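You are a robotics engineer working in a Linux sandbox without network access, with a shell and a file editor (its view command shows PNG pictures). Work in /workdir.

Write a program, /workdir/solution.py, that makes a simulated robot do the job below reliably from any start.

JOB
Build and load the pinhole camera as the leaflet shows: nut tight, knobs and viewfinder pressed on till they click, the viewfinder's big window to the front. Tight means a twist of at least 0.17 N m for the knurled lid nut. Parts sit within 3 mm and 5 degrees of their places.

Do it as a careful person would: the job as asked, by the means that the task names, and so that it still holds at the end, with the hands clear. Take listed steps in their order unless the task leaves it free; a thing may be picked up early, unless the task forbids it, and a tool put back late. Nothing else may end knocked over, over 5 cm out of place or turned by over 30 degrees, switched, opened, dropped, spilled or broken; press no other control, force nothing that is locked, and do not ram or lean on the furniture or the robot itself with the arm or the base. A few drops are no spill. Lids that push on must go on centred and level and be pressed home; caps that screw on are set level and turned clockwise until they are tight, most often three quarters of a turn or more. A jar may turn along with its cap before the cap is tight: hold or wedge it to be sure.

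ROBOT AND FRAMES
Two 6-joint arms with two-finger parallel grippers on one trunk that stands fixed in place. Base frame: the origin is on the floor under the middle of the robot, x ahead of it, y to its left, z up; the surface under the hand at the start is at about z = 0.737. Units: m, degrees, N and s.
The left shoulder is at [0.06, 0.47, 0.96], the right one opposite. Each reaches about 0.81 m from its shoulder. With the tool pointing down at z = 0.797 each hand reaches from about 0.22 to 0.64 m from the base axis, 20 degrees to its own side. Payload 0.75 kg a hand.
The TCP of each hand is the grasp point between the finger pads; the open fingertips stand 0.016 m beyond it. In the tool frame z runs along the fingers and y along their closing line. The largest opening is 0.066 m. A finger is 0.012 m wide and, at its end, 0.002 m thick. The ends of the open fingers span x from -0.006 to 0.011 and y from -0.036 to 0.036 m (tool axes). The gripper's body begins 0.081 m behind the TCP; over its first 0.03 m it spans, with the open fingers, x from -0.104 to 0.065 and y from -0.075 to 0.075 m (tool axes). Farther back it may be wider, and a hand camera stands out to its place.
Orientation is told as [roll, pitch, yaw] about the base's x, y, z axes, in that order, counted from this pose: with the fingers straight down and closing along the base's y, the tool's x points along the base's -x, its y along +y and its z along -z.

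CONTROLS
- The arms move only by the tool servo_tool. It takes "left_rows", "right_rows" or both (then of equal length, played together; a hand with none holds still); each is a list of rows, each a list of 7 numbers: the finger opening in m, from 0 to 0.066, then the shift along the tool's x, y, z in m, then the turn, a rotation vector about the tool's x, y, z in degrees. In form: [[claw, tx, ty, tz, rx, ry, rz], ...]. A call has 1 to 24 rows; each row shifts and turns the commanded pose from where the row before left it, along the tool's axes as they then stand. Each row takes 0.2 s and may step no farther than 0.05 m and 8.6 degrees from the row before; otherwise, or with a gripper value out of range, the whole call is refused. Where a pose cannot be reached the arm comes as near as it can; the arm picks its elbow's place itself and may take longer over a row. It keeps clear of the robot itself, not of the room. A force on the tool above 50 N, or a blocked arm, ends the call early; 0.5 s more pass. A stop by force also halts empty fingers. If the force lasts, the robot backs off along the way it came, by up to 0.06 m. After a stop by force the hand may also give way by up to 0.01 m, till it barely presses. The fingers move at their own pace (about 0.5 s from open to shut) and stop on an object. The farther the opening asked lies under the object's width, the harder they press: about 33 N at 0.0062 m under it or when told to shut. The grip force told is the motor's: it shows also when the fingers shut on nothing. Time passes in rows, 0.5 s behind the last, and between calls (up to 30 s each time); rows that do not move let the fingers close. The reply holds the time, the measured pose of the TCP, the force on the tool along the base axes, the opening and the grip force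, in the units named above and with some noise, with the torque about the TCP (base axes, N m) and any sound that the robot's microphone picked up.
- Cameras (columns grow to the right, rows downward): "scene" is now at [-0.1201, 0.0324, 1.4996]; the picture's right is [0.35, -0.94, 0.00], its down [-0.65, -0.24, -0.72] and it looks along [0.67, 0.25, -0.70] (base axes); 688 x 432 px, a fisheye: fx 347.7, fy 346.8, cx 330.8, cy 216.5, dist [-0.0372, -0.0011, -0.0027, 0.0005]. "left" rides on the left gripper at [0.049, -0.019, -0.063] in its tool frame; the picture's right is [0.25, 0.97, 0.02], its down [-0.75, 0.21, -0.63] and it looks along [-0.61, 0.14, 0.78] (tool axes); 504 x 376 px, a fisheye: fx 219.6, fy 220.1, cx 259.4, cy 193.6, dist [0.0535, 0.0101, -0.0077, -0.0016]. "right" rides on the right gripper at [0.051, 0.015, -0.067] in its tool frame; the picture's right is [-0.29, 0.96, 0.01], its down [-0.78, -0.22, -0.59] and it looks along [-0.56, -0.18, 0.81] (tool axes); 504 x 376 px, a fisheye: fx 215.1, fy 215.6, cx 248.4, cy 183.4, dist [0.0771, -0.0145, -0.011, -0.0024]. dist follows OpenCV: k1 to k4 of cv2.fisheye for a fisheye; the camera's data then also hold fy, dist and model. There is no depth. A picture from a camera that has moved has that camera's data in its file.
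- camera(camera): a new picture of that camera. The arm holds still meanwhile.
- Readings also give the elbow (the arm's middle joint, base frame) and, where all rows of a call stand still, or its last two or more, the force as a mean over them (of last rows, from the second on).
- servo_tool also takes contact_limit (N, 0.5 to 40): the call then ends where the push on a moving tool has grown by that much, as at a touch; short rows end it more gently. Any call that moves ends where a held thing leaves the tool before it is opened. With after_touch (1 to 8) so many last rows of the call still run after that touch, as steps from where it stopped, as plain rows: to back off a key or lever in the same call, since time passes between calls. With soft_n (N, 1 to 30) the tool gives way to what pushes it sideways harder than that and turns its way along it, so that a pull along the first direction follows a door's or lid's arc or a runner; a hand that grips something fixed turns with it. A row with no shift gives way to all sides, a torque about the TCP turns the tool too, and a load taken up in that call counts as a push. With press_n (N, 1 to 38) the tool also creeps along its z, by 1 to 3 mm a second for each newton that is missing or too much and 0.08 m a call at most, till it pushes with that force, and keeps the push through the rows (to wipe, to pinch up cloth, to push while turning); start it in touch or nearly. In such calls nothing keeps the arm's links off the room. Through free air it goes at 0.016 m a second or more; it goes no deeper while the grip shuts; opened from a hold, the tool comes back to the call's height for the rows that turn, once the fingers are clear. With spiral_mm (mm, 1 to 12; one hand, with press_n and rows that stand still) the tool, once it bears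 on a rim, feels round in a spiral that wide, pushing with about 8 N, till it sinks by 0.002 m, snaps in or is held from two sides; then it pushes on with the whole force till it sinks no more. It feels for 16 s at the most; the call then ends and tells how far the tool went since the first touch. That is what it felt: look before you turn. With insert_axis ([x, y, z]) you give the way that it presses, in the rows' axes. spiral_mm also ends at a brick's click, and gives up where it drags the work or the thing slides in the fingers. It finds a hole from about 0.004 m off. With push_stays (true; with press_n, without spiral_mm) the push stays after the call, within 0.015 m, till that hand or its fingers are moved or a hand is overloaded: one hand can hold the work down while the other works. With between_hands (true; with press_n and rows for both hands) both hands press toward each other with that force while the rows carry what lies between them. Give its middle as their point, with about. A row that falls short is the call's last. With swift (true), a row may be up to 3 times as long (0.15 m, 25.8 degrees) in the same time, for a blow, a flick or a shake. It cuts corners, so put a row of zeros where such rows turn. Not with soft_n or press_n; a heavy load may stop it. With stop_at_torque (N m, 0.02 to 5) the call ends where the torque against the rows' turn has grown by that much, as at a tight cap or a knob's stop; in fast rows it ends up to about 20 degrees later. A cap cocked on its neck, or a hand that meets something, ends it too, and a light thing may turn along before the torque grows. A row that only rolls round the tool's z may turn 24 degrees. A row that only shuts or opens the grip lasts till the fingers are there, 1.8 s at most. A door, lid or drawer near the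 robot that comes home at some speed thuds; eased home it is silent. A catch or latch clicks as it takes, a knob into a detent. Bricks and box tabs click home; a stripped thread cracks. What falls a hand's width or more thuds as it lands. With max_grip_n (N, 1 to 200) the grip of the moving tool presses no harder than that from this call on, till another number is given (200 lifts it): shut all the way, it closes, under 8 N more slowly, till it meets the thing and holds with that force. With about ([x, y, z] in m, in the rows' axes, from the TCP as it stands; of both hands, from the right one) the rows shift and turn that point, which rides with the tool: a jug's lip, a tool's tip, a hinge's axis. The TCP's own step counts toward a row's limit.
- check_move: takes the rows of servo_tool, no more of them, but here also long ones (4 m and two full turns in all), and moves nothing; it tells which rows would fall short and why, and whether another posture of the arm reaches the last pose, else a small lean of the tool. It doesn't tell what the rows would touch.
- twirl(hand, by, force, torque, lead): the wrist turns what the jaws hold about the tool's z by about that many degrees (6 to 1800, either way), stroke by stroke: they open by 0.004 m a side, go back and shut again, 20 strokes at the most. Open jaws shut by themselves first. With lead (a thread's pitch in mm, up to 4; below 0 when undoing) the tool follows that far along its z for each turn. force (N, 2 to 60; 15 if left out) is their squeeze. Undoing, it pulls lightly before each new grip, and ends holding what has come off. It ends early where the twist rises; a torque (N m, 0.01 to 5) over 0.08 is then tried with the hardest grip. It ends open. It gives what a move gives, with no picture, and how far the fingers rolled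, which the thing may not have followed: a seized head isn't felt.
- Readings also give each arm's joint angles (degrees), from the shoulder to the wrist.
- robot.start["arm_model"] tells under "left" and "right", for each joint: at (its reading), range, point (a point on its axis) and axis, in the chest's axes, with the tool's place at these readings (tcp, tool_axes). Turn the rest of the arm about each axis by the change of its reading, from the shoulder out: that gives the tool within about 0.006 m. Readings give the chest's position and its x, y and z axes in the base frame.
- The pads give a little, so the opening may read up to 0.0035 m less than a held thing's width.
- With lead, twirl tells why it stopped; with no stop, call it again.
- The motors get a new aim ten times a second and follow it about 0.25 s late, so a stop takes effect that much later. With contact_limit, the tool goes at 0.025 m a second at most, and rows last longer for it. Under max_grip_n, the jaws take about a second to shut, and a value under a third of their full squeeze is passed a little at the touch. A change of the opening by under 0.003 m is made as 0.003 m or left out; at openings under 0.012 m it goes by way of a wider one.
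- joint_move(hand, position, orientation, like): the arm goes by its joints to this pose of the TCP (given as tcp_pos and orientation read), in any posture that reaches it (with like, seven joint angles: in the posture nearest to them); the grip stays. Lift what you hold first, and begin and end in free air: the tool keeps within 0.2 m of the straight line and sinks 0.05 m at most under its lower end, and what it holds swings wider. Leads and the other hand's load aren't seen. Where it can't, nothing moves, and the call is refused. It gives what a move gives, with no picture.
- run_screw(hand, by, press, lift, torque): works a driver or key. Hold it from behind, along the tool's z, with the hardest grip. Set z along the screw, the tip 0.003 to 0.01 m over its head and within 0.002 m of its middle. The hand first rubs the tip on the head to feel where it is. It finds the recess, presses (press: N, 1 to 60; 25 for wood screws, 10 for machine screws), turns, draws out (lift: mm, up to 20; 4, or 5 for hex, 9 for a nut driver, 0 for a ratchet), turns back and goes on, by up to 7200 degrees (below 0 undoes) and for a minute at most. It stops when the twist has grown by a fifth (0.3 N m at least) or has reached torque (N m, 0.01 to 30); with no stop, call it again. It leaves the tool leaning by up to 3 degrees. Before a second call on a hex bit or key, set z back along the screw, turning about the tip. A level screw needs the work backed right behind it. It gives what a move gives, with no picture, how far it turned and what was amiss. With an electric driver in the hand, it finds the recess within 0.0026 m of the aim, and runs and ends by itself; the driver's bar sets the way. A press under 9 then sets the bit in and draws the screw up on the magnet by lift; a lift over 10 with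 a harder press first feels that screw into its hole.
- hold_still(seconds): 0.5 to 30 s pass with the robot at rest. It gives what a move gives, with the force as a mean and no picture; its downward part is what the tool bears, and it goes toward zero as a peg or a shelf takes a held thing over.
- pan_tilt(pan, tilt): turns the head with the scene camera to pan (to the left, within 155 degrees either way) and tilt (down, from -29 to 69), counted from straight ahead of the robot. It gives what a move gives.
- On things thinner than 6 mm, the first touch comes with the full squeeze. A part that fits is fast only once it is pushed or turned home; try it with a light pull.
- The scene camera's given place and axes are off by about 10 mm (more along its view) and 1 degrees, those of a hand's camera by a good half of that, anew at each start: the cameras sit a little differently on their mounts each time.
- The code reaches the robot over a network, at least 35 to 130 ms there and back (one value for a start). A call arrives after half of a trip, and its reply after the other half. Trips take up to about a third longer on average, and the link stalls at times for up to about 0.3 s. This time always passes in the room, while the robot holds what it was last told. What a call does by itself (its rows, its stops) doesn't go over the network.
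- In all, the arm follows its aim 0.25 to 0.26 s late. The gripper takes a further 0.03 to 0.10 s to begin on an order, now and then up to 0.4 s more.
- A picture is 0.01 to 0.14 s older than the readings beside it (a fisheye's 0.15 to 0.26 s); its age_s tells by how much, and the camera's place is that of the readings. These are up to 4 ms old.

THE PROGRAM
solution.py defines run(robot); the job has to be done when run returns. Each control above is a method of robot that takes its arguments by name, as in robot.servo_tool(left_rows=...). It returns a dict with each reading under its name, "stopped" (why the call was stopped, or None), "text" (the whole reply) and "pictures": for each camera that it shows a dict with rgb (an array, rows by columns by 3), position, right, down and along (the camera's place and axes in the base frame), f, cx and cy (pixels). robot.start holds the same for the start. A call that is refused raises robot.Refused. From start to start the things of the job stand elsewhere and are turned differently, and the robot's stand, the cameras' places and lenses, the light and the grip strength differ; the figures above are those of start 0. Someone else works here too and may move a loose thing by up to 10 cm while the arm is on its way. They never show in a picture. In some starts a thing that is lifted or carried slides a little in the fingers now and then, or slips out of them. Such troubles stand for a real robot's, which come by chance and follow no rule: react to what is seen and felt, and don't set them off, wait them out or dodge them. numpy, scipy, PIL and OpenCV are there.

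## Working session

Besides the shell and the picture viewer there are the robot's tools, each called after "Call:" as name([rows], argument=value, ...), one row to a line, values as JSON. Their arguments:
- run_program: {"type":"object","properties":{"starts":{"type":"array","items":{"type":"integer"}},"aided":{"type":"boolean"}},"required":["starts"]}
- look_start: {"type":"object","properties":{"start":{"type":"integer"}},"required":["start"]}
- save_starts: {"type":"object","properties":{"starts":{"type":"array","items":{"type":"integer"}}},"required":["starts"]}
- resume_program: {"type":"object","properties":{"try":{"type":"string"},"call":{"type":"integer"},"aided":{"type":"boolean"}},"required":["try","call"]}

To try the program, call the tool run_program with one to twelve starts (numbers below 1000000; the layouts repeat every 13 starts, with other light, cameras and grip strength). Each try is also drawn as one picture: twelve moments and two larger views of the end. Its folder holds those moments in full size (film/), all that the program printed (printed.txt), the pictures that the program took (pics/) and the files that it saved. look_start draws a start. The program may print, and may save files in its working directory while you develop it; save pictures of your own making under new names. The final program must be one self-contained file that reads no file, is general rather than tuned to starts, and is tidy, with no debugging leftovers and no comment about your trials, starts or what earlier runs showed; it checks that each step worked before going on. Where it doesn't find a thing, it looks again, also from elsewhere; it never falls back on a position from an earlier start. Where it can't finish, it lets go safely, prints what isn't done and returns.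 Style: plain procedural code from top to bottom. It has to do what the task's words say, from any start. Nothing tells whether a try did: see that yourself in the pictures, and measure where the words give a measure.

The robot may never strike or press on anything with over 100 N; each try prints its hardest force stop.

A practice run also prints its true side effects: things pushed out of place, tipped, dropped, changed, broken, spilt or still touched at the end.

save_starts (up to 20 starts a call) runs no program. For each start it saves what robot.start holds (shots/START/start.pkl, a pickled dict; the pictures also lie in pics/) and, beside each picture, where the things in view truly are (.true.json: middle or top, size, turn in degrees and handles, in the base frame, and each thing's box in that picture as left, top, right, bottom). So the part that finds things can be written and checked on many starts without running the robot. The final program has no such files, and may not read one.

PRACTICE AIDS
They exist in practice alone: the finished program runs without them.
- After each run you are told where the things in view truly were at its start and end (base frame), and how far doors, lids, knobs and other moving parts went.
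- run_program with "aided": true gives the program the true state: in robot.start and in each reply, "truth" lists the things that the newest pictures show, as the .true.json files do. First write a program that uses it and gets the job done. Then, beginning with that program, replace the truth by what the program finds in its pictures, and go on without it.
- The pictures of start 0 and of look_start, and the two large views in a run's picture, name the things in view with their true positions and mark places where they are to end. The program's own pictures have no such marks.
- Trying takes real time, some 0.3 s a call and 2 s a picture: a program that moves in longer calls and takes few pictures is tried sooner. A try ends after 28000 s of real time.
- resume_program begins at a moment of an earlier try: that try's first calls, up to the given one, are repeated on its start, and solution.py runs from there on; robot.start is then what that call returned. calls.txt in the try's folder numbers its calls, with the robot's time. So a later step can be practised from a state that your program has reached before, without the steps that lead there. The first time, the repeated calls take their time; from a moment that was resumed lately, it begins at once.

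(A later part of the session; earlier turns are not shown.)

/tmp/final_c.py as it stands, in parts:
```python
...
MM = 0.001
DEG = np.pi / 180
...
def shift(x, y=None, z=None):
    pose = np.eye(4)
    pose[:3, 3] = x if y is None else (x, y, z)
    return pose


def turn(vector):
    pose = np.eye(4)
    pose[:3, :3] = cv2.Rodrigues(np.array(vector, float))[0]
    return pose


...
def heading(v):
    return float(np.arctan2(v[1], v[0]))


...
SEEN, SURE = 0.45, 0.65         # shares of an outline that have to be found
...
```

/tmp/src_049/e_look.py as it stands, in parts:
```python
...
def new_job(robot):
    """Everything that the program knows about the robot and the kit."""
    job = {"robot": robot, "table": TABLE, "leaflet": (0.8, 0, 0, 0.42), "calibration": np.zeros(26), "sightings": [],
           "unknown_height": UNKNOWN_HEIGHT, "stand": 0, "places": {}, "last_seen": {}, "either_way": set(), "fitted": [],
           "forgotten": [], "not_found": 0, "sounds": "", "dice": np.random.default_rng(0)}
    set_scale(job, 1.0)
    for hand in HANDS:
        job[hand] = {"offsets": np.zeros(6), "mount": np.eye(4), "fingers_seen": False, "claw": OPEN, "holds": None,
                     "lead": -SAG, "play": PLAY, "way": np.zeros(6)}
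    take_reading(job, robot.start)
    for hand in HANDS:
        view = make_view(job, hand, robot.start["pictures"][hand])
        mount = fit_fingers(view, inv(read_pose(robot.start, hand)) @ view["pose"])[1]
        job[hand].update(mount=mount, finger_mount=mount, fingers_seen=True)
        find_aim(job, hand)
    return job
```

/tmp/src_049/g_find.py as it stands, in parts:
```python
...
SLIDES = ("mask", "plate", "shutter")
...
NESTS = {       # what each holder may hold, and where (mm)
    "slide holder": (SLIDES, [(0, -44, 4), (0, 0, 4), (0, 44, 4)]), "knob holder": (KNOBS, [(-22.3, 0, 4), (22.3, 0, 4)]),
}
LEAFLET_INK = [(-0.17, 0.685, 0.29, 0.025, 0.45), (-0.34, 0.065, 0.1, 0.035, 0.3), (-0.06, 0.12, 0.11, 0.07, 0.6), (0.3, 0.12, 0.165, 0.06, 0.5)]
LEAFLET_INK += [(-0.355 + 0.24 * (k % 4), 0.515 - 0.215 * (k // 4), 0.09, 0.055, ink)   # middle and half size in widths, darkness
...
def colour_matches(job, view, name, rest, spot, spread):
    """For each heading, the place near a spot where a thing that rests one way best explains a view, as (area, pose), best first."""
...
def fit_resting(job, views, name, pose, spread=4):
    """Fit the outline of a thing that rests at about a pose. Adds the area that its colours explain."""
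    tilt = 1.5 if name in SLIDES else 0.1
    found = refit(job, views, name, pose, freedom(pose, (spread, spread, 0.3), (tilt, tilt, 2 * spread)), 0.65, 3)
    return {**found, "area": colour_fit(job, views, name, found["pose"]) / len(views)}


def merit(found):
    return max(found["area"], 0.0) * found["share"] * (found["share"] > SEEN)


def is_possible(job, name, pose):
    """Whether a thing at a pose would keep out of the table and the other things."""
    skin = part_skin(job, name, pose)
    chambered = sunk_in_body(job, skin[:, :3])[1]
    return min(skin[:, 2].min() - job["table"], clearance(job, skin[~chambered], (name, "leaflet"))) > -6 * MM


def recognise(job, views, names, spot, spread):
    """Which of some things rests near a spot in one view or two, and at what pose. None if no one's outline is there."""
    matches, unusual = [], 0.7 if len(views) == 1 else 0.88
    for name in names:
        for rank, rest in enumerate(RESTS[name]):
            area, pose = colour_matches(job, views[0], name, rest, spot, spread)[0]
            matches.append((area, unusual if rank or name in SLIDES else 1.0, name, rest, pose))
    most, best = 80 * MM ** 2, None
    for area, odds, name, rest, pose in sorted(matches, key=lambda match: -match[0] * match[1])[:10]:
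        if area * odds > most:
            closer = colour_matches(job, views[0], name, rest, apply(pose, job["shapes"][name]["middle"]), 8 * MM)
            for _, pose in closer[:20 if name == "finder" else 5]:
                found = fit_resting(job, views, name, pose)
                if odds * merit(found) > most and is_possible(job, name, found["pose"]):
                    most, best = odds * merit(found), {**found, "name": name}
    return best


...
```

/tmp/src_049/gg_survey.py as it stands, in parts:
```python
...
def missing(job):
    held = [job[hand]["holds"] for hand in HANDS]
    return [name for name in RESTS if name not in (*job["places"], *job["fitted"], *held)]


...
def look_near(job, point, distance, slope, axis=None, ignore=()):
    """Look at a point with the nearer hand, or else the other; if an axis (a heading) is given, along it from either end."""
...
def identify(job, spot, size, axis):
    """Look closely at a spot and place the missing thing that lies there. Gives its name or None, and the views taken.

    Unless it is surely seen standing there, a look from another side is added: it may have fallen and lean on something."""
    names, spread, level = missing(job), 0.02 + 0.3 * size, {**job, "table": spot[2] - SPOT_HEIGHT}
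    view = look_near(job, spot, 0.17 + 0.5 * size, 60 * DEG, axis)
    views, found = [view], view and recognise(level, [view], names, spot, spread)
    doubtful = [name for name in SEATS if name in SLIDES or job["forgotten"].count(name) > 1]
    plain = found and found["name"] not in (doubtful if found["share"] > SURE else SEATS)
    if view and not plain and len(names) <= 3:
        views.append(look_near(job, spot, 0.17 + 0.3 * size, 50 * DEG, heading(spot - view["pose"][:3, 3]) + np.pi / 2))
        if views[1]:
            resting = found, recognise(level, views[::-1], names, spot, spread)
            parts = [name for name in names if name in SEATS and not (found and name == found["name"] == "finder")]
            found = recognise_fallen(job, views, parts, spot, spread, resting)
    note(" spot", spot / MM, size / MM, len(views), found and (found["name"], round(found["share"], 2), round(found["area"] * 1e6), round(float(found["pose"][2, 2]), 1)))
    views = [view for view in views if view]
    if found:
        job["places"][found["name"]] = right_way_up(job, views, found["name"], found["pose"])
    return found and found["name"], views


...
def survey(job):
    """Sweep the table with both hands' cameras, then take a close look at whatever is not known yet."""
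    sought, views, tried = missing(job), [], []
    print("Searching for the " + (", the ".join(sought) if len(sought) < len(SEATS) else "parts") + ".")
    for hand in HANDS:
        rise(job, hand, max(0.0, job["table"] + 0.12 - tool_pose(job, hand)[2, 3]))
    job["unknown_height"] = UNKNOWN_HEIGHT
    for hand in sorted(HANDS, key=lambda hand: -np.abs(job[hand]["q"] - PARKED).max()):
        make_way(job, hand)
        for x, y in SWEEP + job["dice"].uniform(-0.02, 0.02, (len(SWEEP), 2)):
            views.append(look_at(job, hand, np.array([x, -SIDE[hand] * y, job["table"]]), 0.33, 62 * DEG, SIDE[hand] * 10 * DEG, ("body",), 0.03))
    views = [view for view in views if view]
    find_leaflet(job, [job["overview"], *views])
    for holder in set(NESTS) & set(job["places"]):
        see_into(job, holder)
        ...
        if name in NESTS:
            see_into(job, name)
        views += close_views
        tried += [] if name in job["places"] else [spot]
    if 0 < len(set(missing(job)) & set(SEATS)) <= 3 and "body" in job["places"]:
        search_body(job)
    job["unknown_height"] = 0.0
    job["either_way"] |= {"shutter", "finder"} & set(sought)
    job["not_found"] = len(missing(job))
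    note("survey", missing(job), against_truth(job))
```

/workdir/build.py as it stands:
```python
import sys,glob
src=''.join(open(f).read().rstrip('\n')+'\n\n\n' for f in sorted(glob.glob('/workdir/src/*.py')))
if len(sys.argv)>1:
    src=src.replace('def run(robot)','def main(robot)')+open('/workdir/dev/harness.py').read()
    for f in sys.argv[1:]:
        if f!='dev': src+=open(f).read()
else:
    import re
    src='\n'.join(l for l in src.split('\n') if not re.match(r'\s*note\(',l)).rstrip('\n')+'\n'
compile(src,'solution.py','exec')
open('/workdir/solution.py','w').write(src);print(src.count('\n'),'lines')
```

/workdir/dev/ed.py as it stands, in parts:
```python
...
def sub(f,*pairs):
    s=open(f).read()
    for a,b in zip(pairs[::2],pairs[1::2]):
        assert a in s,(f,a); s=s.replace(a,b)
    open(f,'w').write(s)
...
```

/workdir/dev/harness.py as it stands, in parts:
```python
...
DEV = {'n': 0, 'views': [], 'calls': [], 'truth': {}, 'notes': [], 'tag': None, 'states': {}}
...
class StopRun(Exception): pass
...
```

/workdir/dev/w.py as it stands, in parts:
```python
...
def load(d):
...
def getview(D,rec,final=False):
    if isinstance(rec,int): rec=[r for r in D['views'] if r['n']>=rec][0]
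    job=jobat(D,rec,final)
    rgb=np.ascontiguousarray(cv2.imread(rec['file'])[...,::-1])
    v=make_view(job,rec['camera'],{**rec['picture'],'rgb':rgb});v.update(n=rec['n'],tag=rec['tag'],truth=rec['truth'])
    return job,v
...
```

```bash
cd /workdir && python3 - <<'E'
exec(open('dev/ed.py').read())
sub('src/g_find.py',
'''LEAFLET_INK = [(-0.17''','''LEAST_SHARES = {"slide holder": SURE, "knob holder": 0.7, "lid": SURE}    # these wooden things are easily taken for each other
LEAST_MERIT = 80 * MM ** 2
LEAFLET_INK = [(-0.17''',
'''            area, pose = colour_matches(job, views[0], name, rest, spot, spread)[0]
            matches.append((area, unusual if rank or name in SLIDES else 1.0, name, rest, pose))
    most, best = 80 * MM ** 2, None
    for area, odds, name, rest, pose in sorted(matches, key=lambda match: -match[0] * match[1])[:10]:''',
'''            for reach in (spread, 0.015)[:1 + (name in NESTS)]:
                area, pose = colour_matches(job, views[0], name, rest, spot, reach)[0]
                matches.append((area, unusual if rank or name in SLIDES else 1.0, name, rest, pose))
    most, best = LEAST_MERIT, None
    for area, odds, name, rest, pose in sorted(matches, key=lambda match: -match[0] * match[1])[:12]:''',
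'''                if odds * merit(found) > most and is_possible(job, name, found["pose"]):''',
'''                if odds * merit(found) > most and found["share"] > LEAST_SHARES.get(name, SEEN) and is_possible(job, name, found["pose"]):''')
sub('src/gg_survey.py',
'''    if view and not plain and len(names) <= 3:
        views.append(look_near(job, spot, 0.17 + 0.3 * size, 50 * DEG, heading(spot - view["pose"][:3, 3]) + np.pi / 2))
        if views[1]:
''','''    if view and not plain and (found or len(names) <= 3):
        views.append(look_near(job, spot, 0.17 + 0.3 * size, 50 * DEG, heading(spot - view["pose"][:3, 3]) + np.pi / 2))
        if views[1] and len(names) > 3:
            found = found if merit(fit_resting(level, views[1:], found["name"], found["pose"])) > LEAST_MERIT else None
        elif views[1]:
''',
'''    """Sweep the table with both hands' cameras, then take a close look at whatever is not known yet."""
''','''    """Sweep the table with both hands' cameras, then take a close look at whatever is not known yet.

    After two searches in vain, all loose things are looked for anew: one of them may have been taken for another."""
    if job["vain_searches"] == 2:
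        job.update(vain_searches=0, places={name: pose for name, pose in job["places"].items() if name in ("body", "leaflet")})
''',
'''    job["not_found"] = len(missing(job))
''','''    job.update(not_found=len(missing(job)), vain_searches=job["vain_searches"] + 1 if missing(job) else 0)
''')
sub('src/e_look.py','"not_found": 0, ','"not_found": 0, "vain_searches": 0, ')
E
cat > dev/t_first.py <<'E'
exec(open('/workdir/dev/w.py').read())
import re
def note(*a): pass
runs=sorted(sum([glob.glob('/workdir/runs/%s_*'%r) for r in sys.argv[2:]],[]))[int(sys.argv[1])::2]
same=0
for d in runs:
    D=load(d)
    for l in D['notes']:
        if ' survey ' in l: break
        m=re.match(r"(\d+) +spot \[(.*?)\] ([\d.e+]+) 1 (.*)",l)
        if not m: continue
        old=eval(m.group(4));size=float(m.group(3))*MM
        if size<0.055 and '051' not in d: continue
        job,v=getview(D,int(m.group(1)));spot=np.array(m.group(2).split(),float)*MM
        f=recognise(job,[v],missing(job),spot,.02+.3*size)
        new=f and (f['name'],round(f['share'],2),round(f['area']*1e6))
        if (old and old[0])!=(new and new[0]) or old and abs(old[1]-new[1])>.08: print(d[-12:],m.group(1),old,new,flush=True)
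        else: same+=1
print('same',same)
E
export OMP_NUM_THREADS=1 OPENBLAS_NUM_THREADS=1
(time python3 dev/t_first.py 0 051 034 035 037 038 032) > /tmp/o0 2>&1 & (python3 dev/t_first.py 1 051 034 035 037 038 032) > /tmp/o1 2>&1; wait; cat /tmp/o0 /tmp/o1
```

```text
Traceback (most recent call last):
  File "/workdir/dev/t_first.py", line 7, in <module>
    D=load(d)
  File "<string>", line 12, in load
FileNotFoundError: [Errno 2] No such file or directory: '/workdir/runs/032_start54/dev.pkl'

real	0m0.545s
user	0m0.451s
sys	0m0.044s
Traceback (most recent call last):
  File "/workdir/dev/t_first.py", line 7, in <module>
    D=load(d)
  File "<string>", line 12, in load
FileNotFoundError: [Errno 2] No such file or directory: '/workdir/runs/032_start59/dev.pkl'
```

```bash
cd /workdir && ls runs/*/dev.pkl | sed 's/_start.*//;s/runs.//' | uniq -c | tr '\n' ' '; for r in 034 035 037 038 043 045; do ls -d runs/${r}_*/pics 2>/dev/null| wc -l; done; df -h /workdir | tail -1
export OMP_NUM_THREADS=1 OPENBLAS_NUM_THREADS=1
(time python3 dev/t_first.py 0 051 034 035 037 038 043) > /tmp/o0 2>&1 & (python3 dev/t_first.py 1 051 034 035 037 038 043) > /tmp/o1 2>&1; wait; cat /tmp/o0 /tmp/o1
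```

```text
      1 012      12 013       1 014       1 015       1 016       1 017       1 018       2 019       2 020       2 021       2 023       3 024      11 025       8 026       6 027      12 028      12 029       1 030      12 031      10 032       8 033       8 034       8 035       8 037       6 038       1 042       8 043       8 044       8 045       6 046       6 047       6 048       1 051 8
8
8
6
8
8
/dev/vda        252G   17G   65G  20% /
051_start130 53 ('slide holder', 0.59, 3594, 1.0) ('knob holder', 0.88, 3192)
051_start130 58 ('knob holder', 0.54, 3806, 1.0) ('shutter', 0.6, 570)
same 75

real	1m50.202s
user	1m45.325s
sys	0m0.336s
same 66
```

```bash
cd /workdir && cat > /tmp/stop.py <<'E'
_sv2 = survey
def survey(job):
    _sv2(job)
    job['vain_searches'] = 2
    _sv2(job)
    raise StopRun()
E
python3 build.py /tmp/stop.py
```

```text
3059 lines
```

Call:
run_program(starts=[130,200,201,202,203,204,205,206,207,208,209,210], aided=true)

```text
start 130: the program ran to its end; ended at 372 s after 137 calls; force stops 0; side effects: none; picture: runs/052_start130/film.png
truly, at the start (base frame, m): pinhole camera body middle [0.385, 0.053, 0.786], turned 62.0 degrees; film roll middle [0.633, 0.232, 0.77], turned 52.0 degrees; empty spool middle [0.454, 0.02, 0.77], turned 8.0 degrees; frame mask middle [0.57, 0.324, 0.775], turned 119.0 degrees; pinhole plate middle [0.53, 0.303, 0.775], turned -61.0 degrees; shutter slide middle [0.485, 0.278, 0.778], turned -63.0 degrees; camera lid middle [0.697, -0.274, 0.745], turned -51.0 degrees; knurled lid nut middle [0.667, -0.105, 0.743], turned 87.0 degrees; winding knob middle [0.643, -0.127, 0.752], turned -46.0 degrees; winding knob middle [0.521, -0.347, 0.752], turned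 -68.0 degrees; viewfinder middle [0.562, 0.194, 0.748], turned -72.0 degrees; knob holder middle [0.569, -0.25, 0.747], turned 91.0 degrees; slide holder middle [0.529, 0.302, 0.746], turned -61.0 degrees
truly, at the end (base frame, m): pinhole camera body middle [0.385, 0.053, 0.786], turned 62.0 degrees; film roll middle [0.633, 0.232, 0.77], turned 52.0 degrees; empty spool middle [0.454, 0.02, 0.77], turned 8.0 degrees; frame mask middle [0.57, 0.324, 0.775], turned 119.0 degrees; pinhole plate middle [0.53, 0.303, 0.775], turned -61.0 degrees; shutter slide middle [0.485, 0.278, 0.778], turned -63.0 degrees; camera lid middle [0.697, -0.274, 0.745], turned -51.0 degrees; knurled lid nut middle [0.667, -0.105, 0.743], turned 87.0 degrees; winding knob middle [0.643, -0.127, 0.752], turned -46.0 degrees; winding knob middle [0.521, -0.347, 0.752], turned -68.0 degrees; viewfinder middle [0.562, 0.194, 0.748], turned -72.0 degrees; slide holder middle [0.529, 0.302, 0.746], turned -61.0 degrees; knob holder middle [0.569, -0.25, 0.747], turned 91.0 degrees
Searching for the parts.
Searching for the parts.

start 200: the program ran to its end; ended at 341 s after 122 calls; force stops 0; side effects: none; picture: runs/052_start200/film.png
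truly, at the start (base frame, m): pinhole camera body middle [0.56, 0.028, 0.785], turned -1.0 degrees; film roll middle [0.657, 0.125, 0.771], turned 71.0 degrees; empty spool middle [0.416, 0.113, 0.771], turned -15.0 degrees; frame mask middle [0.571, 0.314, 0.776], turned -120.0 degrees; pinhole plate middle [0.536, 0.335, 0.776], turned -120.0 degrees; shutter slide middle [0.5, 0.356, 0.778], turned 60.0 degrees; camera lid middle [0.6, -0.241, 0.748], turned -105.0 degrees; knurled lid nut middle [0.548, -0.058, 0.747], turned 126.0 degrees; winding knob middle [0.468, -0.189, 0.758], turned 21.0 degrees; winding knob middle [0.485, -0.228, 0.758], turned -78.0 degrees; viewfinder middle [0.542, 0.123, 0.751], turned 15.0 degrees; knob holder middle [0.477, -0.208, 0.75], turned -67.0 degrees; slide holder middle [0.535, 0.336, 0.749], turned -120.0 degrees
truly, at the end (base frame, m): pinhole camera body middle [0.56, 0.028, 0.785], turned -1.0 degrees; film roll middle [0.657, 0.125, 0.771], turned 71.0 degrees; empty spool middle [0.416, 0.113, 0.771], turned -15.0 degrees; frame mask middle [0.571, 0.314, 0.776], turned -120.0 degrees; pinhole plate middle [0.536, 0.335, 0.776], turned -120.0 degrees; shutter slide middle [0.5, 0.356, 0.778], turned 60.0 degrees; camera lid middle [0.6, -0.241, 0.748], turned -105.0 degrees; knurled lid nut middle [0.548, -0.058, 0.747], turned 126.0 degrees; winding knob middle [0.468, -0.189, 0.758], turned 21.0 degrees; winding knob middle [0.485, -0.228, 0.758], turned -78.0 degrees; viewfinder middle [0.542, 0.123, 0.751], turned 15.0 degrees; slide holder middle [0.535, 0.336, 0.749], turned -120.0 degrees; knob holder middle [0.477, -0.208, 0.75], turned -67.0 degrees; camera leaflet middle [0.862, 0.111, 0.881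], turned -84.0 degrees
Searching for the parts.
Searching for the parts.

start 201: the program ran to its end; ended at 335 s after 133 calls; force stops 0; side effects: none; picture: runs/052_start201/film.png
truly, at the start (base frame, m): pinhole camera body middle [0.499, 0.166, 0.788], turned 109.0 degrees; film roll middle [0.732, 0.355, 0.773], turned -72.0 degrees; empty spool middle [0.722, -0.263, 0.773], turned -102.0 degrees; frame mask middle [0.5, 0.384, 0.778], turned 120.0 degrees; pinhole plate middle [0.461, 0.361, 0.778], turned -60.0 degrees; shutter slide middle [0.417, 0.336, 0.78], turned -60.0 degrees; camera lid middle [0.632, 0.118, 0.748], turned 114.0 degrees; knurled lid nut middle [0.463, -0.053, 0.747], turned 46.0 degrees; winding knob middle [0.538, -0.191, 0.759], turned 62.0 degrees; winding knob middle [0.561, -0.232, 0.759], turned 1.0 degrees; viewfinder middle [0.624, 0.285, 0.752], turned 36.0 degrees; slide holder middle [0.46, 0.361, 0.749], turned -60.0 degrees; knob holder middle [0.549, -0.212, 0.75], turned -61.0 degrees
truly, at the end (base frame, m): pinhole camera body middle [0.499, 0.166, 0.788], turned 109.0 degrees; film roll middle [0.732, 0.355, 0.773], turned -72.0 degrees; empty spool middle [0.722, -0.263, 0.773], turned -102.0 degrees; frame mask middle [0.5, 0.384, 0.778], turned 120.0 degrees; pinhole plate middle [0.461, 0.361, 0.778], turned -60.0 degrees; shutter slide middle [0.417, 0.336, 0.78], turned -60.0 degrees; camera lid middle [0.632, 0.118, 0.748], turned 114.0 degrees; knurled lid nut middle [0.463, -0.053, 0.747], turned 46.0 degrees; winding knob middle [0.538, -0.191, 0.759], turned 62.0 degrees; winding knob middle [0.561, -0.232, 0.759], turned 1.0 degrees; viewfinder middle [0.624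, 0.285, 0.752], turned 36.0 degrees; knob holder middle [0.549, -0.212, 0.75], turned -61.0 degrees; slide holder middle [0.46, 0.361, 0.749], turned -60.0 degrees; camera leaflet middle [0.842, 0.11, 0.872], turned -88.0 degrees
Searching for the parts.
Searching for the parts.

start 202: the program ran to its end; ended at 292 s after 116 calls; force stops 0; side effects: none; picture: runs/052_start202/film.png
truly, at the start (base frame, m): pinhole camera body middle [0.572, 0.004, 0.791], turned -166.0 degrees; film roll middle [0.487, -0.278, 0.775], turned 73.0 degrees; empty spool middle [0.665, 0.129, 0.775], turned -80.0 degrees; frame mask middle [0.546, 0.324, 0.781], turned 91.0 degrees; pinhole plate middle [0.497, 0.323, 0.781], turned -89.0 degrees; shutter slide middle [0.449, 0.322, 0.783], turned -89.0 degrees; camera lid middle [0.384, -0.082, 0.75], turned -163.0 degrees; winding knob middle [0.55, -0.193, 0.762], turned 73.0 degrees; winding knob middle [0.561, -0.239, 0.762], turned 167.0 degrees; viewfinder middle [0.483, 0.234, 0.754], turned 164.0 degrees; slide holder middle [0.499, 0.323, 0.751], turned -89.0 degrees
truly, at the end (base frame, m): pinhole camera body middle [0.572, 0.004, 0.791], turned -166.0 degrees; film roll middle [0.487, -0.278, 0.775], turned 73.0 degrees; empty spool middle [0.665, 0.129, 0.775], turned -80.0 degrees; frame mask middle [0.546, 0.324, 0.781], turned 91.0 degrees; pinhole plate middle [0.497, 0.323, 0.781], turned -89.0 degrees; shutter slide middle [0.449, 0.322, 0.783], turned -89.0 degrees; camera lid middle [0.384, -0.082, 0.75], turned -163.0 degrees; knurled lid nut middle [0.56, -0.111, 0.749], turned -178.0 degrees; winding knob middle [0.55, -0.193, 0.762], turned 73.0 degrees; winding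 knob middle [0.561, -0.239, 0.762], turned 167.0 degrees; viewfinder middle [0.483, 0.234, 0.754], turned 164.0 degrees; knob holder middle [0.556, -0.216, 0.752], turned -76.0 degrees; camera leaflet middle [0.866, 0.075, 0.881], turned -96.0 degrees
Searching for the parts.
Searching for the parts.

start 203: the program ran to its end; ended at 345 s after 131 calls; force stops 0; side effects: none; picture: runs/052_start203/film.png
truly, at the start (base frame, m): pinhole camera body middle [0.595, 0.1, 0.776], turned -89.0 degrees; film roll middle [0.563, 0.273, 0.762], turned 139.0 degrees; empty spool middle [0.529, 0.353, 0.762], turned -170.0 degrees; frame mask middle [0.474, 0.384, 0.767], turned 82.0 degrees; pinhole plate middle [0.429, 0.39, 0.767], turned -98.0 degrees; shutter slide middle [0.385, 0.396, 0.769], turned -98.0 degrees; camera lid middle [0.556, -0.261, 0.738], turned -21.0 degrees; knurled lid nut middle [0.455, 0.027, 0.737], turned -101.0 degrees; winding knob middle [0.597, -0.116, 0.745], turned 1.0 degrees; winding knob middle [0.401, -0.204, 0.749], turned -11.0 degrees; viewfinder middle [0.657, 0.236, 0.741], turned 150.0 degrees; knob holder middle [0.41, -0.184, 0.74], turned -114.0 degrees; slide holder middle [0.431, 0.39, 0.739], turned -98.0 degrees
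truly, at the end (base frame, m): pinhole camera body middle [0.595, 0.1, 0.776], turned -89.0 degrees; film roll middle [0.563, 0.273, 0.762], turned 139.0 degrees; empty spool middle [0.529, 0.353, 0.762], turned -170.0 degrees; frame mask middle [0.474, 0.384, 0.767], turned 82.0 degrees; pinhole plate middle [0.429, 0.39, 0.767], turned -98.0 degrees; shutter slide middle [0.385, 0.396, 0.769], turned -98.0 degrees; camera lid middle [0.556, -0.261, 0.738], turned -21.0 degrees; knurled lid nut middle [0.455, 0.027, 0.737], turned -101.0 degrees; winding knob middle [0.597, -0.116, 0.745], turned 1.0 degrees; winding knob middle [0.401, -0.204, 0.749], turned -11.0 degrees; viewfinder middle [0.657, 0.236, 0.741], turned 150.0 degrees; knob holder middle [0.41, -0.184, 0.74], turned -114.0 degrees; slide holder middle [0.431, 0.39, 0.739], turned -98.0 degrees; camera leaflet middle [0.81, 0.133, 0.863], turned -83.0 degrees
Searching for the parts.
Searching for the parts.

start 204: the program ran to its end; ended at 294 s after 114 calls; force stops 0; side effects: none; picture: runs/052_start204/film.png
truly, at the start (base frame, m): pinhole camera body middle [0.577, 0.067, 0.792], turned -20.0 degrees; film roll middle [0.645, 0.188, 0.777], turned -105.0 degrees; empty spool middle [0.568, -0.254, 0.777], turned -175.0 degrees; frame mask middle [0.614, 0.342, 0.782], turned 91.0 degrees; pinhole plate middle [0.572, 0.341, 0.782], turned -89.0 degrees; shutter slide middle [0.526, 0.341, 0.784], turned -89.0 degrees; camera lid middle [0.679, -0.237, 0.754], turned 113.0 degrees; knurled lid nut middle [0.528, -0.158, 0.753], turned -16.0 degrees; winding knob middle [0.448, -0.196, 0.765], turned 169.0 degrees; winding knob middle [0.436, -0.237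, 0.765], turned 30.0 degrees; viewfinder middle [0.454, 0.042, 0.758], turned 73.0 degrees; knob holder middle [0.442, -0.217, 0.756], turned -107.0 degrees; slide holder middle [0.571, 0.341, 0.755], turned -89.0 degrees
truly, at the end (base frame, m): pinhole camera body middle [0.577, 0.067, 0.792], turned -20.0 degrees; film roll middle [0.645, 0.188, 0.777], turned -105.0 degrees; empty spool middle [0.568, -0.254, 0.777], turned -175.0 degrees; shutter slide middle [0.526, 0.341, 0.784], turned -89.0 degrees; camera lid middle [0.679, -0.237, 0.754], turned 113.0 degrees; knurled lid nut middle [0.528, -0.158, 0.753], turned -16.0 degrees; winding knob middle [0.448, -0.196, 0.765], turned 169.0 degrees; winding knob middle [0.436, -0.237, 0.765], turned 30.0 degrees; viewfinder middle [0.454, 0.042, 0.758], turned 73.0 degrees; knob holder middle [0.442, -0.217, 0.756], turned -107.0 degrees; slide holder middle [0.571, 0.341, 0.755], turned -89.0 degrees; camera leaflet middle [0.833, 0.147, 0.87], turned -90.0 degrees
Searching for the parts.
Searching for the parts.

start 205: the program ran to its end; ended at 316 s after 124 calls; force stops 0; side effects: none; picture: runs/052_start205/film.png
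truly, at the start (base frame, m): pinhole camera body middle [0.541, 0.093, 0.796], turned 27.0 degrees; film roll middle [0.434, -0.296, 0.781], turned -48.0 degrees; empty spool middle [0.408, 0.137, 0.781], turned 92.0 degrees; frame mask middle [0.514, 0.291, 0.786], turned 64.0 degrees; pinhole plate middle [0.473, 0.312, 0.786], turned -116.0 degrees; shutter slide middle [0.432, 0.332, 0.788], turned -116.0 degrees; camera lid middle [0.656, -0.265, 0.757], turned 52.0 degrees; knurled lid nut middle [0.461, -0.06, 0.756], turned 67.0 degrees; winding knob middle [0.474, -0.158, 0.768], turned 180.0 degrees; winding knob middle [0.454, -0.198, 0.768], turned -121.0 degrees; knob holder middle [0.464, -0.178, 0.759], turned -117.0 degrees; slide holder middle [0.474, 0.311, 0.758], turned -116.0 degrees
truly, at the end (base frame, m): pinhole camera body middle [0.541, 0.093, 0.796], turned 27.0 degrees; film roll middle [0.434, -0.296, 0.781], turned -48.0 degrees; empty spool middle [0.408, 0.137, 0.781], turned 92.0 degrees; frame mask middle [0.514, 0.291, 0.786], turned 64.0 degrees; pinhole plate middle [0.473, 0.312, 0.786], turned -116.0 degrees; shutter slide middle [0.432, 0.332, 0.788], turned -116.0 degrees; camera lid middle [0.656, -0.265, 0.757], turned 52.0 degrees; knurled lid nut middle [0.461, -0.06, 0.756], turned 67.0 degrees; winding knob middle [0.474, -0.158, 0.768], turned 180.0 degrees; winding knob middle [0.454, -0.198, 0.768], turned -121.0 degrees; viewfinder middle [0.644, 0.144, 0.76], turned 119.0 degrees; slide holder middle [0.474, 0.311, 0.758], turned -116.0 degrees; knob holder middle [0.464, -0.178, 0.759], turned -117.0 degrees
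Searching for the parts.
Searching for the parts.

start 206: the program ran to its end; ended at 361 s after 136 calls; force stops 0; side effects: none; picture: runs/052_start206/film.png
truly, at the start (base frame, m): pinhole camera body middle [0.435, -0.299, 0.786], turned 92.0 degrees; film roll middle [0.381, 0.046, 0.771], turned -98.0 degrees; empty spool middle [0.517, -0.105, 0.771], turned -12.0 degrees; frame mask middle [0.559, 0.206, 0.776], turned 90.0 degrees; pinhole plate middle [0.513, 0.207, 0.776], turned -90.0 degrees; shutter slide middle [0.468, 0.207, 0.778], turned -92.0 degrees; camera lid middle [0.755, -0.321, 0.747], turned 21.0 degrees; winding knob middle [0.532, -0.29, 0.754], turned -48.0 degrees; winding knob middle [0.509, -0.385, 0.758], turned 170.0 degrees; viewfinder middle [0.614, 0.104, 0.751], turned -10.0 degrees; slide holder middle [0.515, 0.207, 0.748], turned -90.0 degrees; knob holder middle [0.514, -0.364, 0.749], turned -102.0 degrees
truly, at the end (base frame, m): pinhole camera body middle [0.435, -0.299, 0.786], turned 92.0 degrees; film roll middle [0.381, 0.046, 0.771], turned -98.0 degrees; empty spool middle [0.517, -0.105, 0.771], turned -12.0 degrees; frame mask middle [0.559, 0.206, 0.776], turned 90.0 degrees; pinhole plate middle [0.513, 0.207, 0.776], turned -90.0 degrees; shutter slide middle [0.468, 0.207, 0.778], turned -92.0 degrees; camera lid middle [0.755, -0.321, 0.747], turned 21.0 degrees; winding knob middle [0.532, -0.29, 0.754], turned -48.0 degrees; winding knob middle [0.509, -0.385, 0.758], turned 170.0 degrees; viewfinder middle [0.614, 0.104, 0.751], turned -10.0 degrees; slide holder middle [0.515, 0.207, 0.748], turned -90.0 degrees; camera leaflet middle [0.851, -0.007, 0.883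], turned -81.0 degrees
Searching for the parts.
Searching for the parts.

start 207: the program ran to its end; ended at 402 s after 136 calls; force stops 0; side effects: none; picture: runs/052_start207/film.png
truly, at the start (base frame, m): pinhole camera body middle [0.452, -0.082, 0.791], turned -7.0 degrees; film roll middle [0.625, -0.181, 0.776], turned 51.0 degrees; empty spool middle [0.557, 0.209, 0.776], turned 126.0 degrees; frame mask middle [0.454, 0.227, 0.781], turned 149.0 degrees; pinhole plate middle [0.431, 0.189, 0.781], turned -31.0 degrees; shutter slide middle [0.408, 0.151, 0.783], turned 149.0 degrees; camera lid middle [0.702, -0.287, 0.751], turned -67.0 degrees; knurled lid nut middle [0.636, -0.096, 0.75], turned -52.0 degrees; winding knob middle [0.568, -0.293, 0.763], turned 69.0 degrees; winding knob middle [0.603, -0.323, 0.763], turned -93.0 degrees; viewfinder middle [0.532, 0.096, 0.755], turned -166.0 degrees; slide holder middle [0.431, 0.188, 0.752], turned -31.0 degrees
truly, at the end (base frame, m): pinhole camera body middle [0.452, -0.082, 0.791], turned -7.0 degrees; film roll middle [0.625, -0.181, 0.776], turned 51.0 degrees; empty spool middle [0.557, 0.209, 0.776], turned 126.0 degrees; frame mask middle [0.454, 0.227, 0.781], turned 149.0 degrees; pinhole plate middle [0.431, 0.189, 0.781], turned -31.0 degrees; shutter slide middle [0.408, 0.151, 0.783], turned 149.0 degrees; camera lid middle [0.702, -0.287, 0.751], turned -67.0 degrees; knurled lid nut middle [0.636, -0.096, 0.75], turned -52.0 degrees; winding knob middle [0.568, -0.293, 0.763], turned 69.0 degrees; winding knob middle [0.603, -0.323, 0.763], turned -93.0 degrees; viewfinder middle [0.532, 0.096, 0.755], turned -166.0 degrees; knob holder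 middle [0.585, -0.308, 0.753], turned -42.0 degrees; camera leaflet middle [0.787, 0.122, 0.884], turned -68.0 degrees; slide holder middle [0.431, 0.188, 0.752], turned -31.0 degrees
Searching for the parts.
Searching for the parts.

start 208: the program ran to its end; ended at 371 s after 135 calls; force stops 0; side effects: none; picture: runs/052_start208/film.png
truly, at the start (base frame, m): pinhole camera body middle [0.385, 0.053, 0.786], turned 62.0 degrees; film roll middle [0.633, 0.232, 0.77], turned 52.0 degrees; empty spool middle [0.454, 0.02, 0.77], turned 8.0 degrees; frame mask middle [0.57, 0.325, 0.775], turned 119.0 degrees; pinhole plate middle [0.53, 0.303, 0.775], turned -61.0 degrees; shutter slide middle [0.485, 0.278, 0.778], turned -63.0 degrees; camera lid middle [0.697, -0.274, 0.745], turned -51.0 degrees; knurled lid nut middle [0.667, -0.104, 0.743], turned 87.0 degrees; winding knob middle [0.644, -0.127, 0.752], turned -46.0 degrees; viewfinder middle [0.562, 0.194, 0.748], turned -72.0 degrees; knob holder middle [0.569, -0.249, 0.747], turned 91.0 degrees
truly, at the end (base frame, m): pinhole camera body middle [0.385, 0.053, 0.786], turned 62.0 degrees; film roll middle [0.633, 0.232, 0.77], turned 52.0 degrees; empty spool middle [0.454, 0.02, 0.77], turned 8.0 degrees; frame mask middle [0.57, 0.325, 0.775], turned 119.0 degrees; pinhole plate middle [0.53, 0.303, 0.775], turned -61.0 degrees; shutter slide middle [0.485, 0.278, 0.778], turned -63.0 degrees; camera lid middle [0.697, -0.274, 0.745], turned -51.0 degrees; knurled lid nut middle [0.667, -0.104, 0.743], turned 87.0 degrees; winding knob middle [0.644, -0.127, 0.752], turned -46.0 degrees; winding knob middle [0.522, -0.343, 0.752], turned -71.0 degrees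; viewfinder middle [0.562, 0.194, 0.748], turned -72.0 degrees; slide holder middle [0.529, 0.302, 0.746], turned -61.0 degrees; camera leaflet middle [0.886, 0.003, 0.861], turned -82.0 degrees; knob holder middle [0.569, -0.249, 0.747], turned 91.0 degrees
Searching for the parts.
Searching for the parts.

start 209: the program ran to its end; ended at 285 s after 113 calls; force stops 0; side effects: none; picture: runs/052_start209/film.png
truly, at the start (base frame, m): pinhole camera body middle [0.374, 0.069, 0.785], turned -111.0 degrees; film roll middle [0.61, 0.034, 0.771], turned -104.0 degrees; empty spool middle [0.424, -0.004, 0.771], turned 93.0 degrees; frame mask middle [0.632, 0.28, 0.776], turned 83.0 degrees; pinhole plate middle [0.586, 0.286, 0.776], turned -97.0 degrees; shutter slide middle [0.542, 0.292, 0.778], turned -99.0 degrees; camera lid middle [0.652, -0.403, 0.747], turned -11.0 degrees; knurled lid nut middle [0.498, -0.026, 0.746], turned 40.0 degrees; winding knob middle [0.577, -0.236, 0.758], turned 46.0 degrees; winding knob middle [0.569, -0.28, 0.758], turned 76.0 degrees; viewfinder middle [0.578, 0.203, 0.75], turned -105.0 degrees
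truly, at the end (base frame, m): pinhole camera body middle [0.374, 0.069, 0.785], turned -111.0 degrees; film roll middle [0.61, 0.034, 0.771], turned -104.0 degrees; empty spool middle [0.424, -0.004, 0.771], turned 93.0 degrees; frame mask middle [0.632, 0.28, 0.776], turned 83.0 degrees; pinhole plate middle [0.586, 0.286, 0.776], turned -97.0 degrees; shutter slide middle [0.542, 0.292, 0.778], turned -99.0 degrees; camera lid middle [0.652, -0.403, 0.747], turned -11.0 degrees; knurled lid nut middle [0.498, -0.026, 0.746], turned 40.0 degrees; winding knob middle [0.569, -0.28, 0.758], turned 76.0 degrees; viewfinder middle [0.578, 0.203, 0.75], turned -105.0 degrees; knob holder middle [0.573, -0.258, 0.749], turned -100.0 degrees; slide holder middle [0.588, 0.286, 0.748], turned -97.0 degrees; camera leaflet middle [0.853, -0.054, 0.865], turned -98.0 degrees
Searching for the parts.
Searching for the parts.

start 210: the program ran to its end; ended at 341 s after 121 calls; force stops 0; side effects: none; picture: runs/052_start210/film.png
truly, at the start (base frame, m): pinhole camera body middle [0.434, -0.195, 0.797], turned -56.0 degrees; film roll middle [0.557, 0.422, 0.782], turned -116.0 degrees; empty spool middle [0.488, 0.138, 0.782], turned 10.0 degrees; frame mask middle [0.472, 0.257, 0.787], turned 89.0 degrees; pinhole plate middle [0.424, 0.257, 0.787], turned -91.0 degrees; shutter slide middle [0.376, 0.258, 0.789], turned -91.0 degrees; camera lid middle [0.661, -0.184, 0.756], turned -74.0 degrees; knurled lid nut middle [0.581, -0.075, 0.755], turned -113.0 degrees; winding knob middle [0.401, -0.042, 0.764], turned 164.0 degrees; winding knob middle [0.563, -0.215, 0.768], turned -94.0 degrees; viewfinder middle [0.554, 0.18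, 0.76], turned 40.0 degrees; slide holder middle [0.426, 0.257, 0.757], turned -91.0 degrees; knob holder middle [0.557, -0.192, 0.758], turned -75.0 degrees
truly, at the end (base frame, m): pinhole camera body middle [0.434, -0.195, 0.797], turned -56.0 degrees; film roll middle [0.557, 0.422, 0.782], turned -116.0 degrees; empty spool middle [0.488, 0.138, 0.782], turned 10.0 degrees; frame mask middle [0.472, 0.257, 0.787], turned 89.0 degrees; pinhole plate middle [0.424, 0.257, 0.787], turned -91.0 degrees; shutter slide middle [0.376, 0.258, 0.789], turned -91.0 degrees; camera lid middle [0.661, -0.184, 0.756], turned -74.0 degrees; knurled lid nut middle [0.581, -0.075, 0.755], turned -113.0 degrees; winding knob middle [0.401, -0.042, 0.764], turned 164.0 degrees; viewfinder middle [0.554, 0.18, 0.76], turned 40.0 degrees; knob holder middle [0.557, -0.192, 0.758], turned -75.0 degrees; camera leaflet middle [0.825, 0.029, 0.881], turned -66.0 degrees; slide holder middle [0.426, 0.257, 0.757], turned -91.0 degrees
Searching for the parts.
Searching for the parts.
```

```bash
cd /workdir && for d in runs/052_*; do echo "== $d"; grep -E " survey | CRASH|None$| 2 \(" $d/notes.txt | sed 's/  */ /g' | cut -c1-210; done
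```

```text
== runs/052_start130
73 spot [564. 194. 745.65] 43.1 2 ('finder', 0.65, 538, 1.0)
84 spot [ 666. -106. 745.65] 38.4 2 ('nut', 0.74, 262, 1.0)
84 survey [] ['WRONG shutter 1 mm -178 deg', 'WRONG finder 1 mm -178 deg']
133 spot [ 666. -106. 745.65] 38.8 2 ('nut', 0.79, 260, 1.0)
137 survey [] ['WRONG shutter 4 mm -178 deg', 'WRONG finder 1 mm -178 deg']
== runs/052_start200
76 survey [] []
120 spot [549. 122. 749.15] 37.7 2 ('finder', 0.68, 498, 1.0)
122 survey [] []
== runs/052_start201
80 survey [] ['WRONG mask 12 mm 0 deg', 'WRONG plate 12 mm 0 deg', 'WRONG shutter 8 mm -179 deg', 'WRONG film 12 mm 0 deg', 'WRONG finder 10 mm -179 deg']
133 survey [] ['WRONG shutter 5 mm -179 deg', 'WRONG finder 10 mm 177 deg']
== runs/052_start202
75 survey [] ['WRONG shutter 10 mm -179 deg', 'WRONG finder 6 mm -178 deg']
116 survey [] ['WRONG shutter 11 mm -179 deg', 'WRONG finder 6 mm -178 deg']
== runs/052_start203
72 spot [681. 71. 739.49] 64.9 1 None
85 spot [657. 236. 739.49] 35.1 2 ('finder', 0.68, 532, 1.0)
85 survey [] []
120 spot [684. 83. 739.49] 66.6 1 None
131 survey [] ['WRONG finder 1 mm -179 deg']
== runs/052_start204
72 survey [] ['WRONG shutter 8 mm 179 deg']
114 survey [] ['WRONG shutter 7 mm -179 deg']
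== runs/052_start205
69 spot [645. 140. 758.04] 49.6 2 ('finder', 0.63, 508, 1.0)
78 survey [] ['WRONG shutter 10 mm -179 deg', 'WRONG finder 7 mm 179 deg']
115 spot [645. 140. 758.04] 49 2 ('finder', 0.56, 523, 1.0)
124 survey [] ['WRONG shutter 10 mm 178 deg']
== runs/052_start206
70 spot [618. 104. 749.47] 46.3 2 ('finder', 0.64, 510, 1.0)
79 survey [] ['WRONG shutter 3 mm -178 deg', 'WRONG finder 1 mm 178 deg']
116 spot [ 525. -283. 749.47] 52.9 2 ('second knob', 0.63, 361, -1.0)
129 spot [591. 218. 749.47] 36.1 2 None
133 spot [795. 218. 749.47] 43.7 2 None
136 survey [] ['WRONG shutter 2 mm -177 deg', 'WRONG finder 1 mm 177 deg']
== runs/052_start207
75 survey [] ['WRONG finder 8 mm -178 deg']
115 spot [813. 299. 753.1] 67.2 2 None
122 spot [669. 326. 753.1] 52.3 2 None
128 spot [711. 344. 753.1] 50.6 2 None
133 spot [531. 101. 753.1] 42 2 ('finder', 0.72, 547, 1.0)
136 survey [] ['WRONG finder 8 mm 177 deg']
== runs/052_start208
85 spot [564. 194. 745.3] 37.2 2 ('finder', 0.67, 600, 1.0)
85 survey [] ['WRONG shutter 5 mm -178 deg']
135 spot [564. 191. 745.3] 36.9 2 ('finder', 0.74, 435, 1.0)
135 survey [] ['WRONG shutter 4 mm -178 deg']
== runs/052_start209
73 survey [] ['WRONG shutter 8 mm -178 deg']
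113 survey [] ['WRONG shutter 8 mm -178 deg', 'WRONG finder 2 mm 177 deg']
== runs/052_start210
78 survey [] ['WRONG shutter 7 mm 179 deg']
116 spot [552. 173. 753.64] 39.1 2 ('finder', 0.75, 558, 1.0)
121 survey [] ['WRONG shutter 7 mm 178 deg']
```

```bash
cd /workdir && cat > /tmp/stop.py <<'E'
MOST_SURVEYS = 7
_gr2 = get_ready
def get_ready(job):
    ok = _gr2(job)
    P = job['places']
    P['knob holder'], P['slide holder'] = P['slide holder'] @ shift(0.027, 0.0, 0) @ turn(Z * np.pi / 2), P['knob holder'] @ shift(0, -0.044, 0)
    for n in SLIDES: P.pop(n)
    DEV['planted'] = 2
    return ok
_si2 = see_into
def see_into(job, holder):
    if DEV.get('planted') and job['vain_searches'] < 2 and len(missing(job)) <= 3 and not DEV.get('fresh'): return
    DEV['fresh'] = bool(DEV.get('planted'))
    return _si2(job, holder)
_fp2 = fit_part
def fit_part(job, name):
    if name == 'plate': raise StopRun()
    return _fp2(job, name)
E
python3 build.py /tmp/stop.py
```

```text
3071 lines
```

Call:
run_program(starts=[130], aided=true)

```text
start 130: the program ran to its end; ended at 904 s after 326 calls; force stops 0; side effects: none; picture: runs/053_start130/film.png
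truly, at the start (base frame, m): pinhole camera body middle [0.385, 0.053, 0.786], turned 62.0 degrees; film roll middle [0.633, 0.232, 0.77], turned 52.0 degrees; empty spool middle [0.454, 0.02, 0.77], turned 8.0 degrees; frame mask middle [0.57, 0.324, 0.775], turned 119.0 degrees; pinhole plate middle [0.53, 0.303, 0.775], turned -61.0 degrees; shutter slide middle [0.485, 0.278, 0.778], turned -63.0 degrees; camera lid middle [0.697, -0.274, 0.745], turned -51.0 degrees; knurled lid nut middle [0.667, -0.105, 0.743], turned 87.0 degrees; winding knob middle [0.643, -0.127, 0.752], turned -46.0 degrees; winding knob middle [0.521, -0.347, 0.752], turned -68.0 degrees; viewfinder middle [0.562, 0.194, 0.748], turned -72.0 degrees; knob holder middle [0.569, -0.25, 0.747], turned 91.0 degrees; slide holder middle [0.529, 0.302, 0.746], turned -61.0 degrees
truly, at the end (base frame, m): pinhole camera body middle [0.329, -0.003, 0.786], turned -75.0 degrees; film roll middle [0.633, 0.232, 0.77], turned 52.0 degrees; empty spool middle [0.454, 0.02, 0.77], turned 8.0 degrees; frame mask middle [0.343, 0.001, 0.778], turned 104.0 degrees; shutter slide middle [0.486, 0.278, 0.778], turned -63.0 degrees; camera lid middle [0.697, -0.274, 0.745], turned -51.0 degrees; winding knob middle [0.521, -0.347, 0.752], turned -68.0 degrees; viewfinder middle [0.562, 0.194, 0.748], turned -72.0 degrees; slide holder middle [0.529, 0.302, 0.746], turned -61.0 degrees; knob holder middle [0.569, -0.25, 0.747], turned 91.0 degrees
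Searching for the parts.
Searching for the mask, the plate, the shutter.
```

```bash
cd /workdir && ./n 053_130 | grep -E "spot|nests|survey|forget|holder|FITTED|CRASH|fetch|closed" | cut -c1-160 | tail -n +16 | head -110
```

```text
83 survey [] ['WRONG shutter 5 mm -178 deg' 'WRONG finder 1 mm -178 deg']
100 closed body 5.4 6.34 [0.1 -0.1 -0.3]
165 spot [579 299 745.6] 115 2 None
170 spot [417 2 745.6] 26.2 2 None
175 spot [608.4 -253.5 762.5] 131 2 None
180 spot [515.4 324.1 764.6] 88.8 2 ('mask', 0.79, 790, 1.0)
184 spot [525 266 745.6] 99.6 2 None
188 spot [515.4 324.1 764.6] 88.8 2 None
193 spot [691.3 -280.4 754] 159 2 None
199 spot [525 266 745.6] 99.5 2 None
204 spot [608.4 -253.5 762.5] 131 2 None
209 spot [840 -217 745.6] 12.4 2 None
214 spot [515.4 324.1 764.6] 88.8 2 None
219 spot [691.3 -280.4 754] 159 2 None
224 spot [525 266 745.6] 99.3 2 None
229 spot [399 50 745.6] 11.2 2 None
238 survey ['plate' 'shutter'] ['WRONG knob holder 576 mm -62 deg' 'WRONG slide holder 561 mm -28 deg' 'WRONG finder 1 mm -178 deg']
238 fetch mask ('left', 1.01, 5)
255 closed mask 1.9 3.17 [1.6 1.1 0]
326 FITTED mask TRUE off [-0.2 0.3 -0.1] yaw 179 tilt 0
```

```bash
cd /workdir && sed -i "s/if name == 'plate': raise/if name == 'shutter': raise/" /tmp/stop.py && python3 build.py /tmp/stop.py
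```

```text
3071 lines
```

Call:
run_program(starts=[130], aided=true)

```text
start 130: the program ran to its end; ended at 1805 s after 698 calls; force stops 0; side effects: none; picture: runs/054_start130/film.png
truly, at the start (base frame, m): pinhole camera body middle [0.385, 0.053, 0.786], turned 62.0 degrees; film roll middle [0.633, 0.232, 0.77], turned 52.0 degrees; empty spool middle [0.454, 0.02, 0.77], turned 8.0 degrees; frame mask middle [0.57, 0.324, 0.775], turned 119.0 degrees; pinhole plate middle [0.53, 0.303, 0.775], turned -61.0 degrees; shutter slide middle [0.485, 0.278, 0.778], turned -63.0 degrees; camera lid middle [0.697, -0.274, 0.745], turned -51.0 degrees; knurled lid nut middle [0.667, -0.105, 0.743], turned 87.0 degrees; winding knob middle [0.643, -0.127, 0.752], turned -46.0 degrees; winding knob middle [0.521, -0.347, 0.752], turned -68.0 degrees; viewfinder middle [0.562, 0.194, 0.748], turned -72.0 degrees; knob holder middle [0.569, -0.25, 0.747], turned 91.0 degrees; slide holder middle [0.529, 0.302, 0.746], turned -61.0 degrees
truly, at the end (base frame, m): pinhole camera body middle [0.327, 0.004, 0.786], turned -74.0 degrees; film roll middle [0.633, 0.232, 0.77], turned 52.0 degrees; empty spool middle [0.454, 0.02, 0.77], turned 8.0 degrees; frame mask middle [0.341, 0.008, 0.778], turned 106.0 degrees; pinhole plate middle [0.53, 0.303, 0.775], turned -61.0 degrees; shutter slide middle [0.486, 0.278, 0.778], turned -62.0 degrees; camera lid middle [0.697, -0.274, 0.745], turned -51.0 degrees; knurled lid nut middle [0.667, -0.105, 0.743], turned 87.0 degrees; winding knob middle [0.643, -0.127, 0.752], turned -46.0 degrees; winding knob middle [0.521, -0.347, 0.752], turned -68.0 degrees; viewfinder middle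 [0.562, 0.194, 0.748], turned -72.0 degrees; knob holder middle [0.569, -0.25, 0.747], turned 91.0 degrees; slide holder middle [0.529, 0.302, 0.746], turned -61.0 degrees
Searching for the parts.
Searching for the mask, the plate, the shutter.
Searching for the plate.
Searching for the plate.
Searching for the plate.
Searching for the plate.
Searching for the plate.
Searching for the plate.
Searching for the plate.
Searching for the plate.
```

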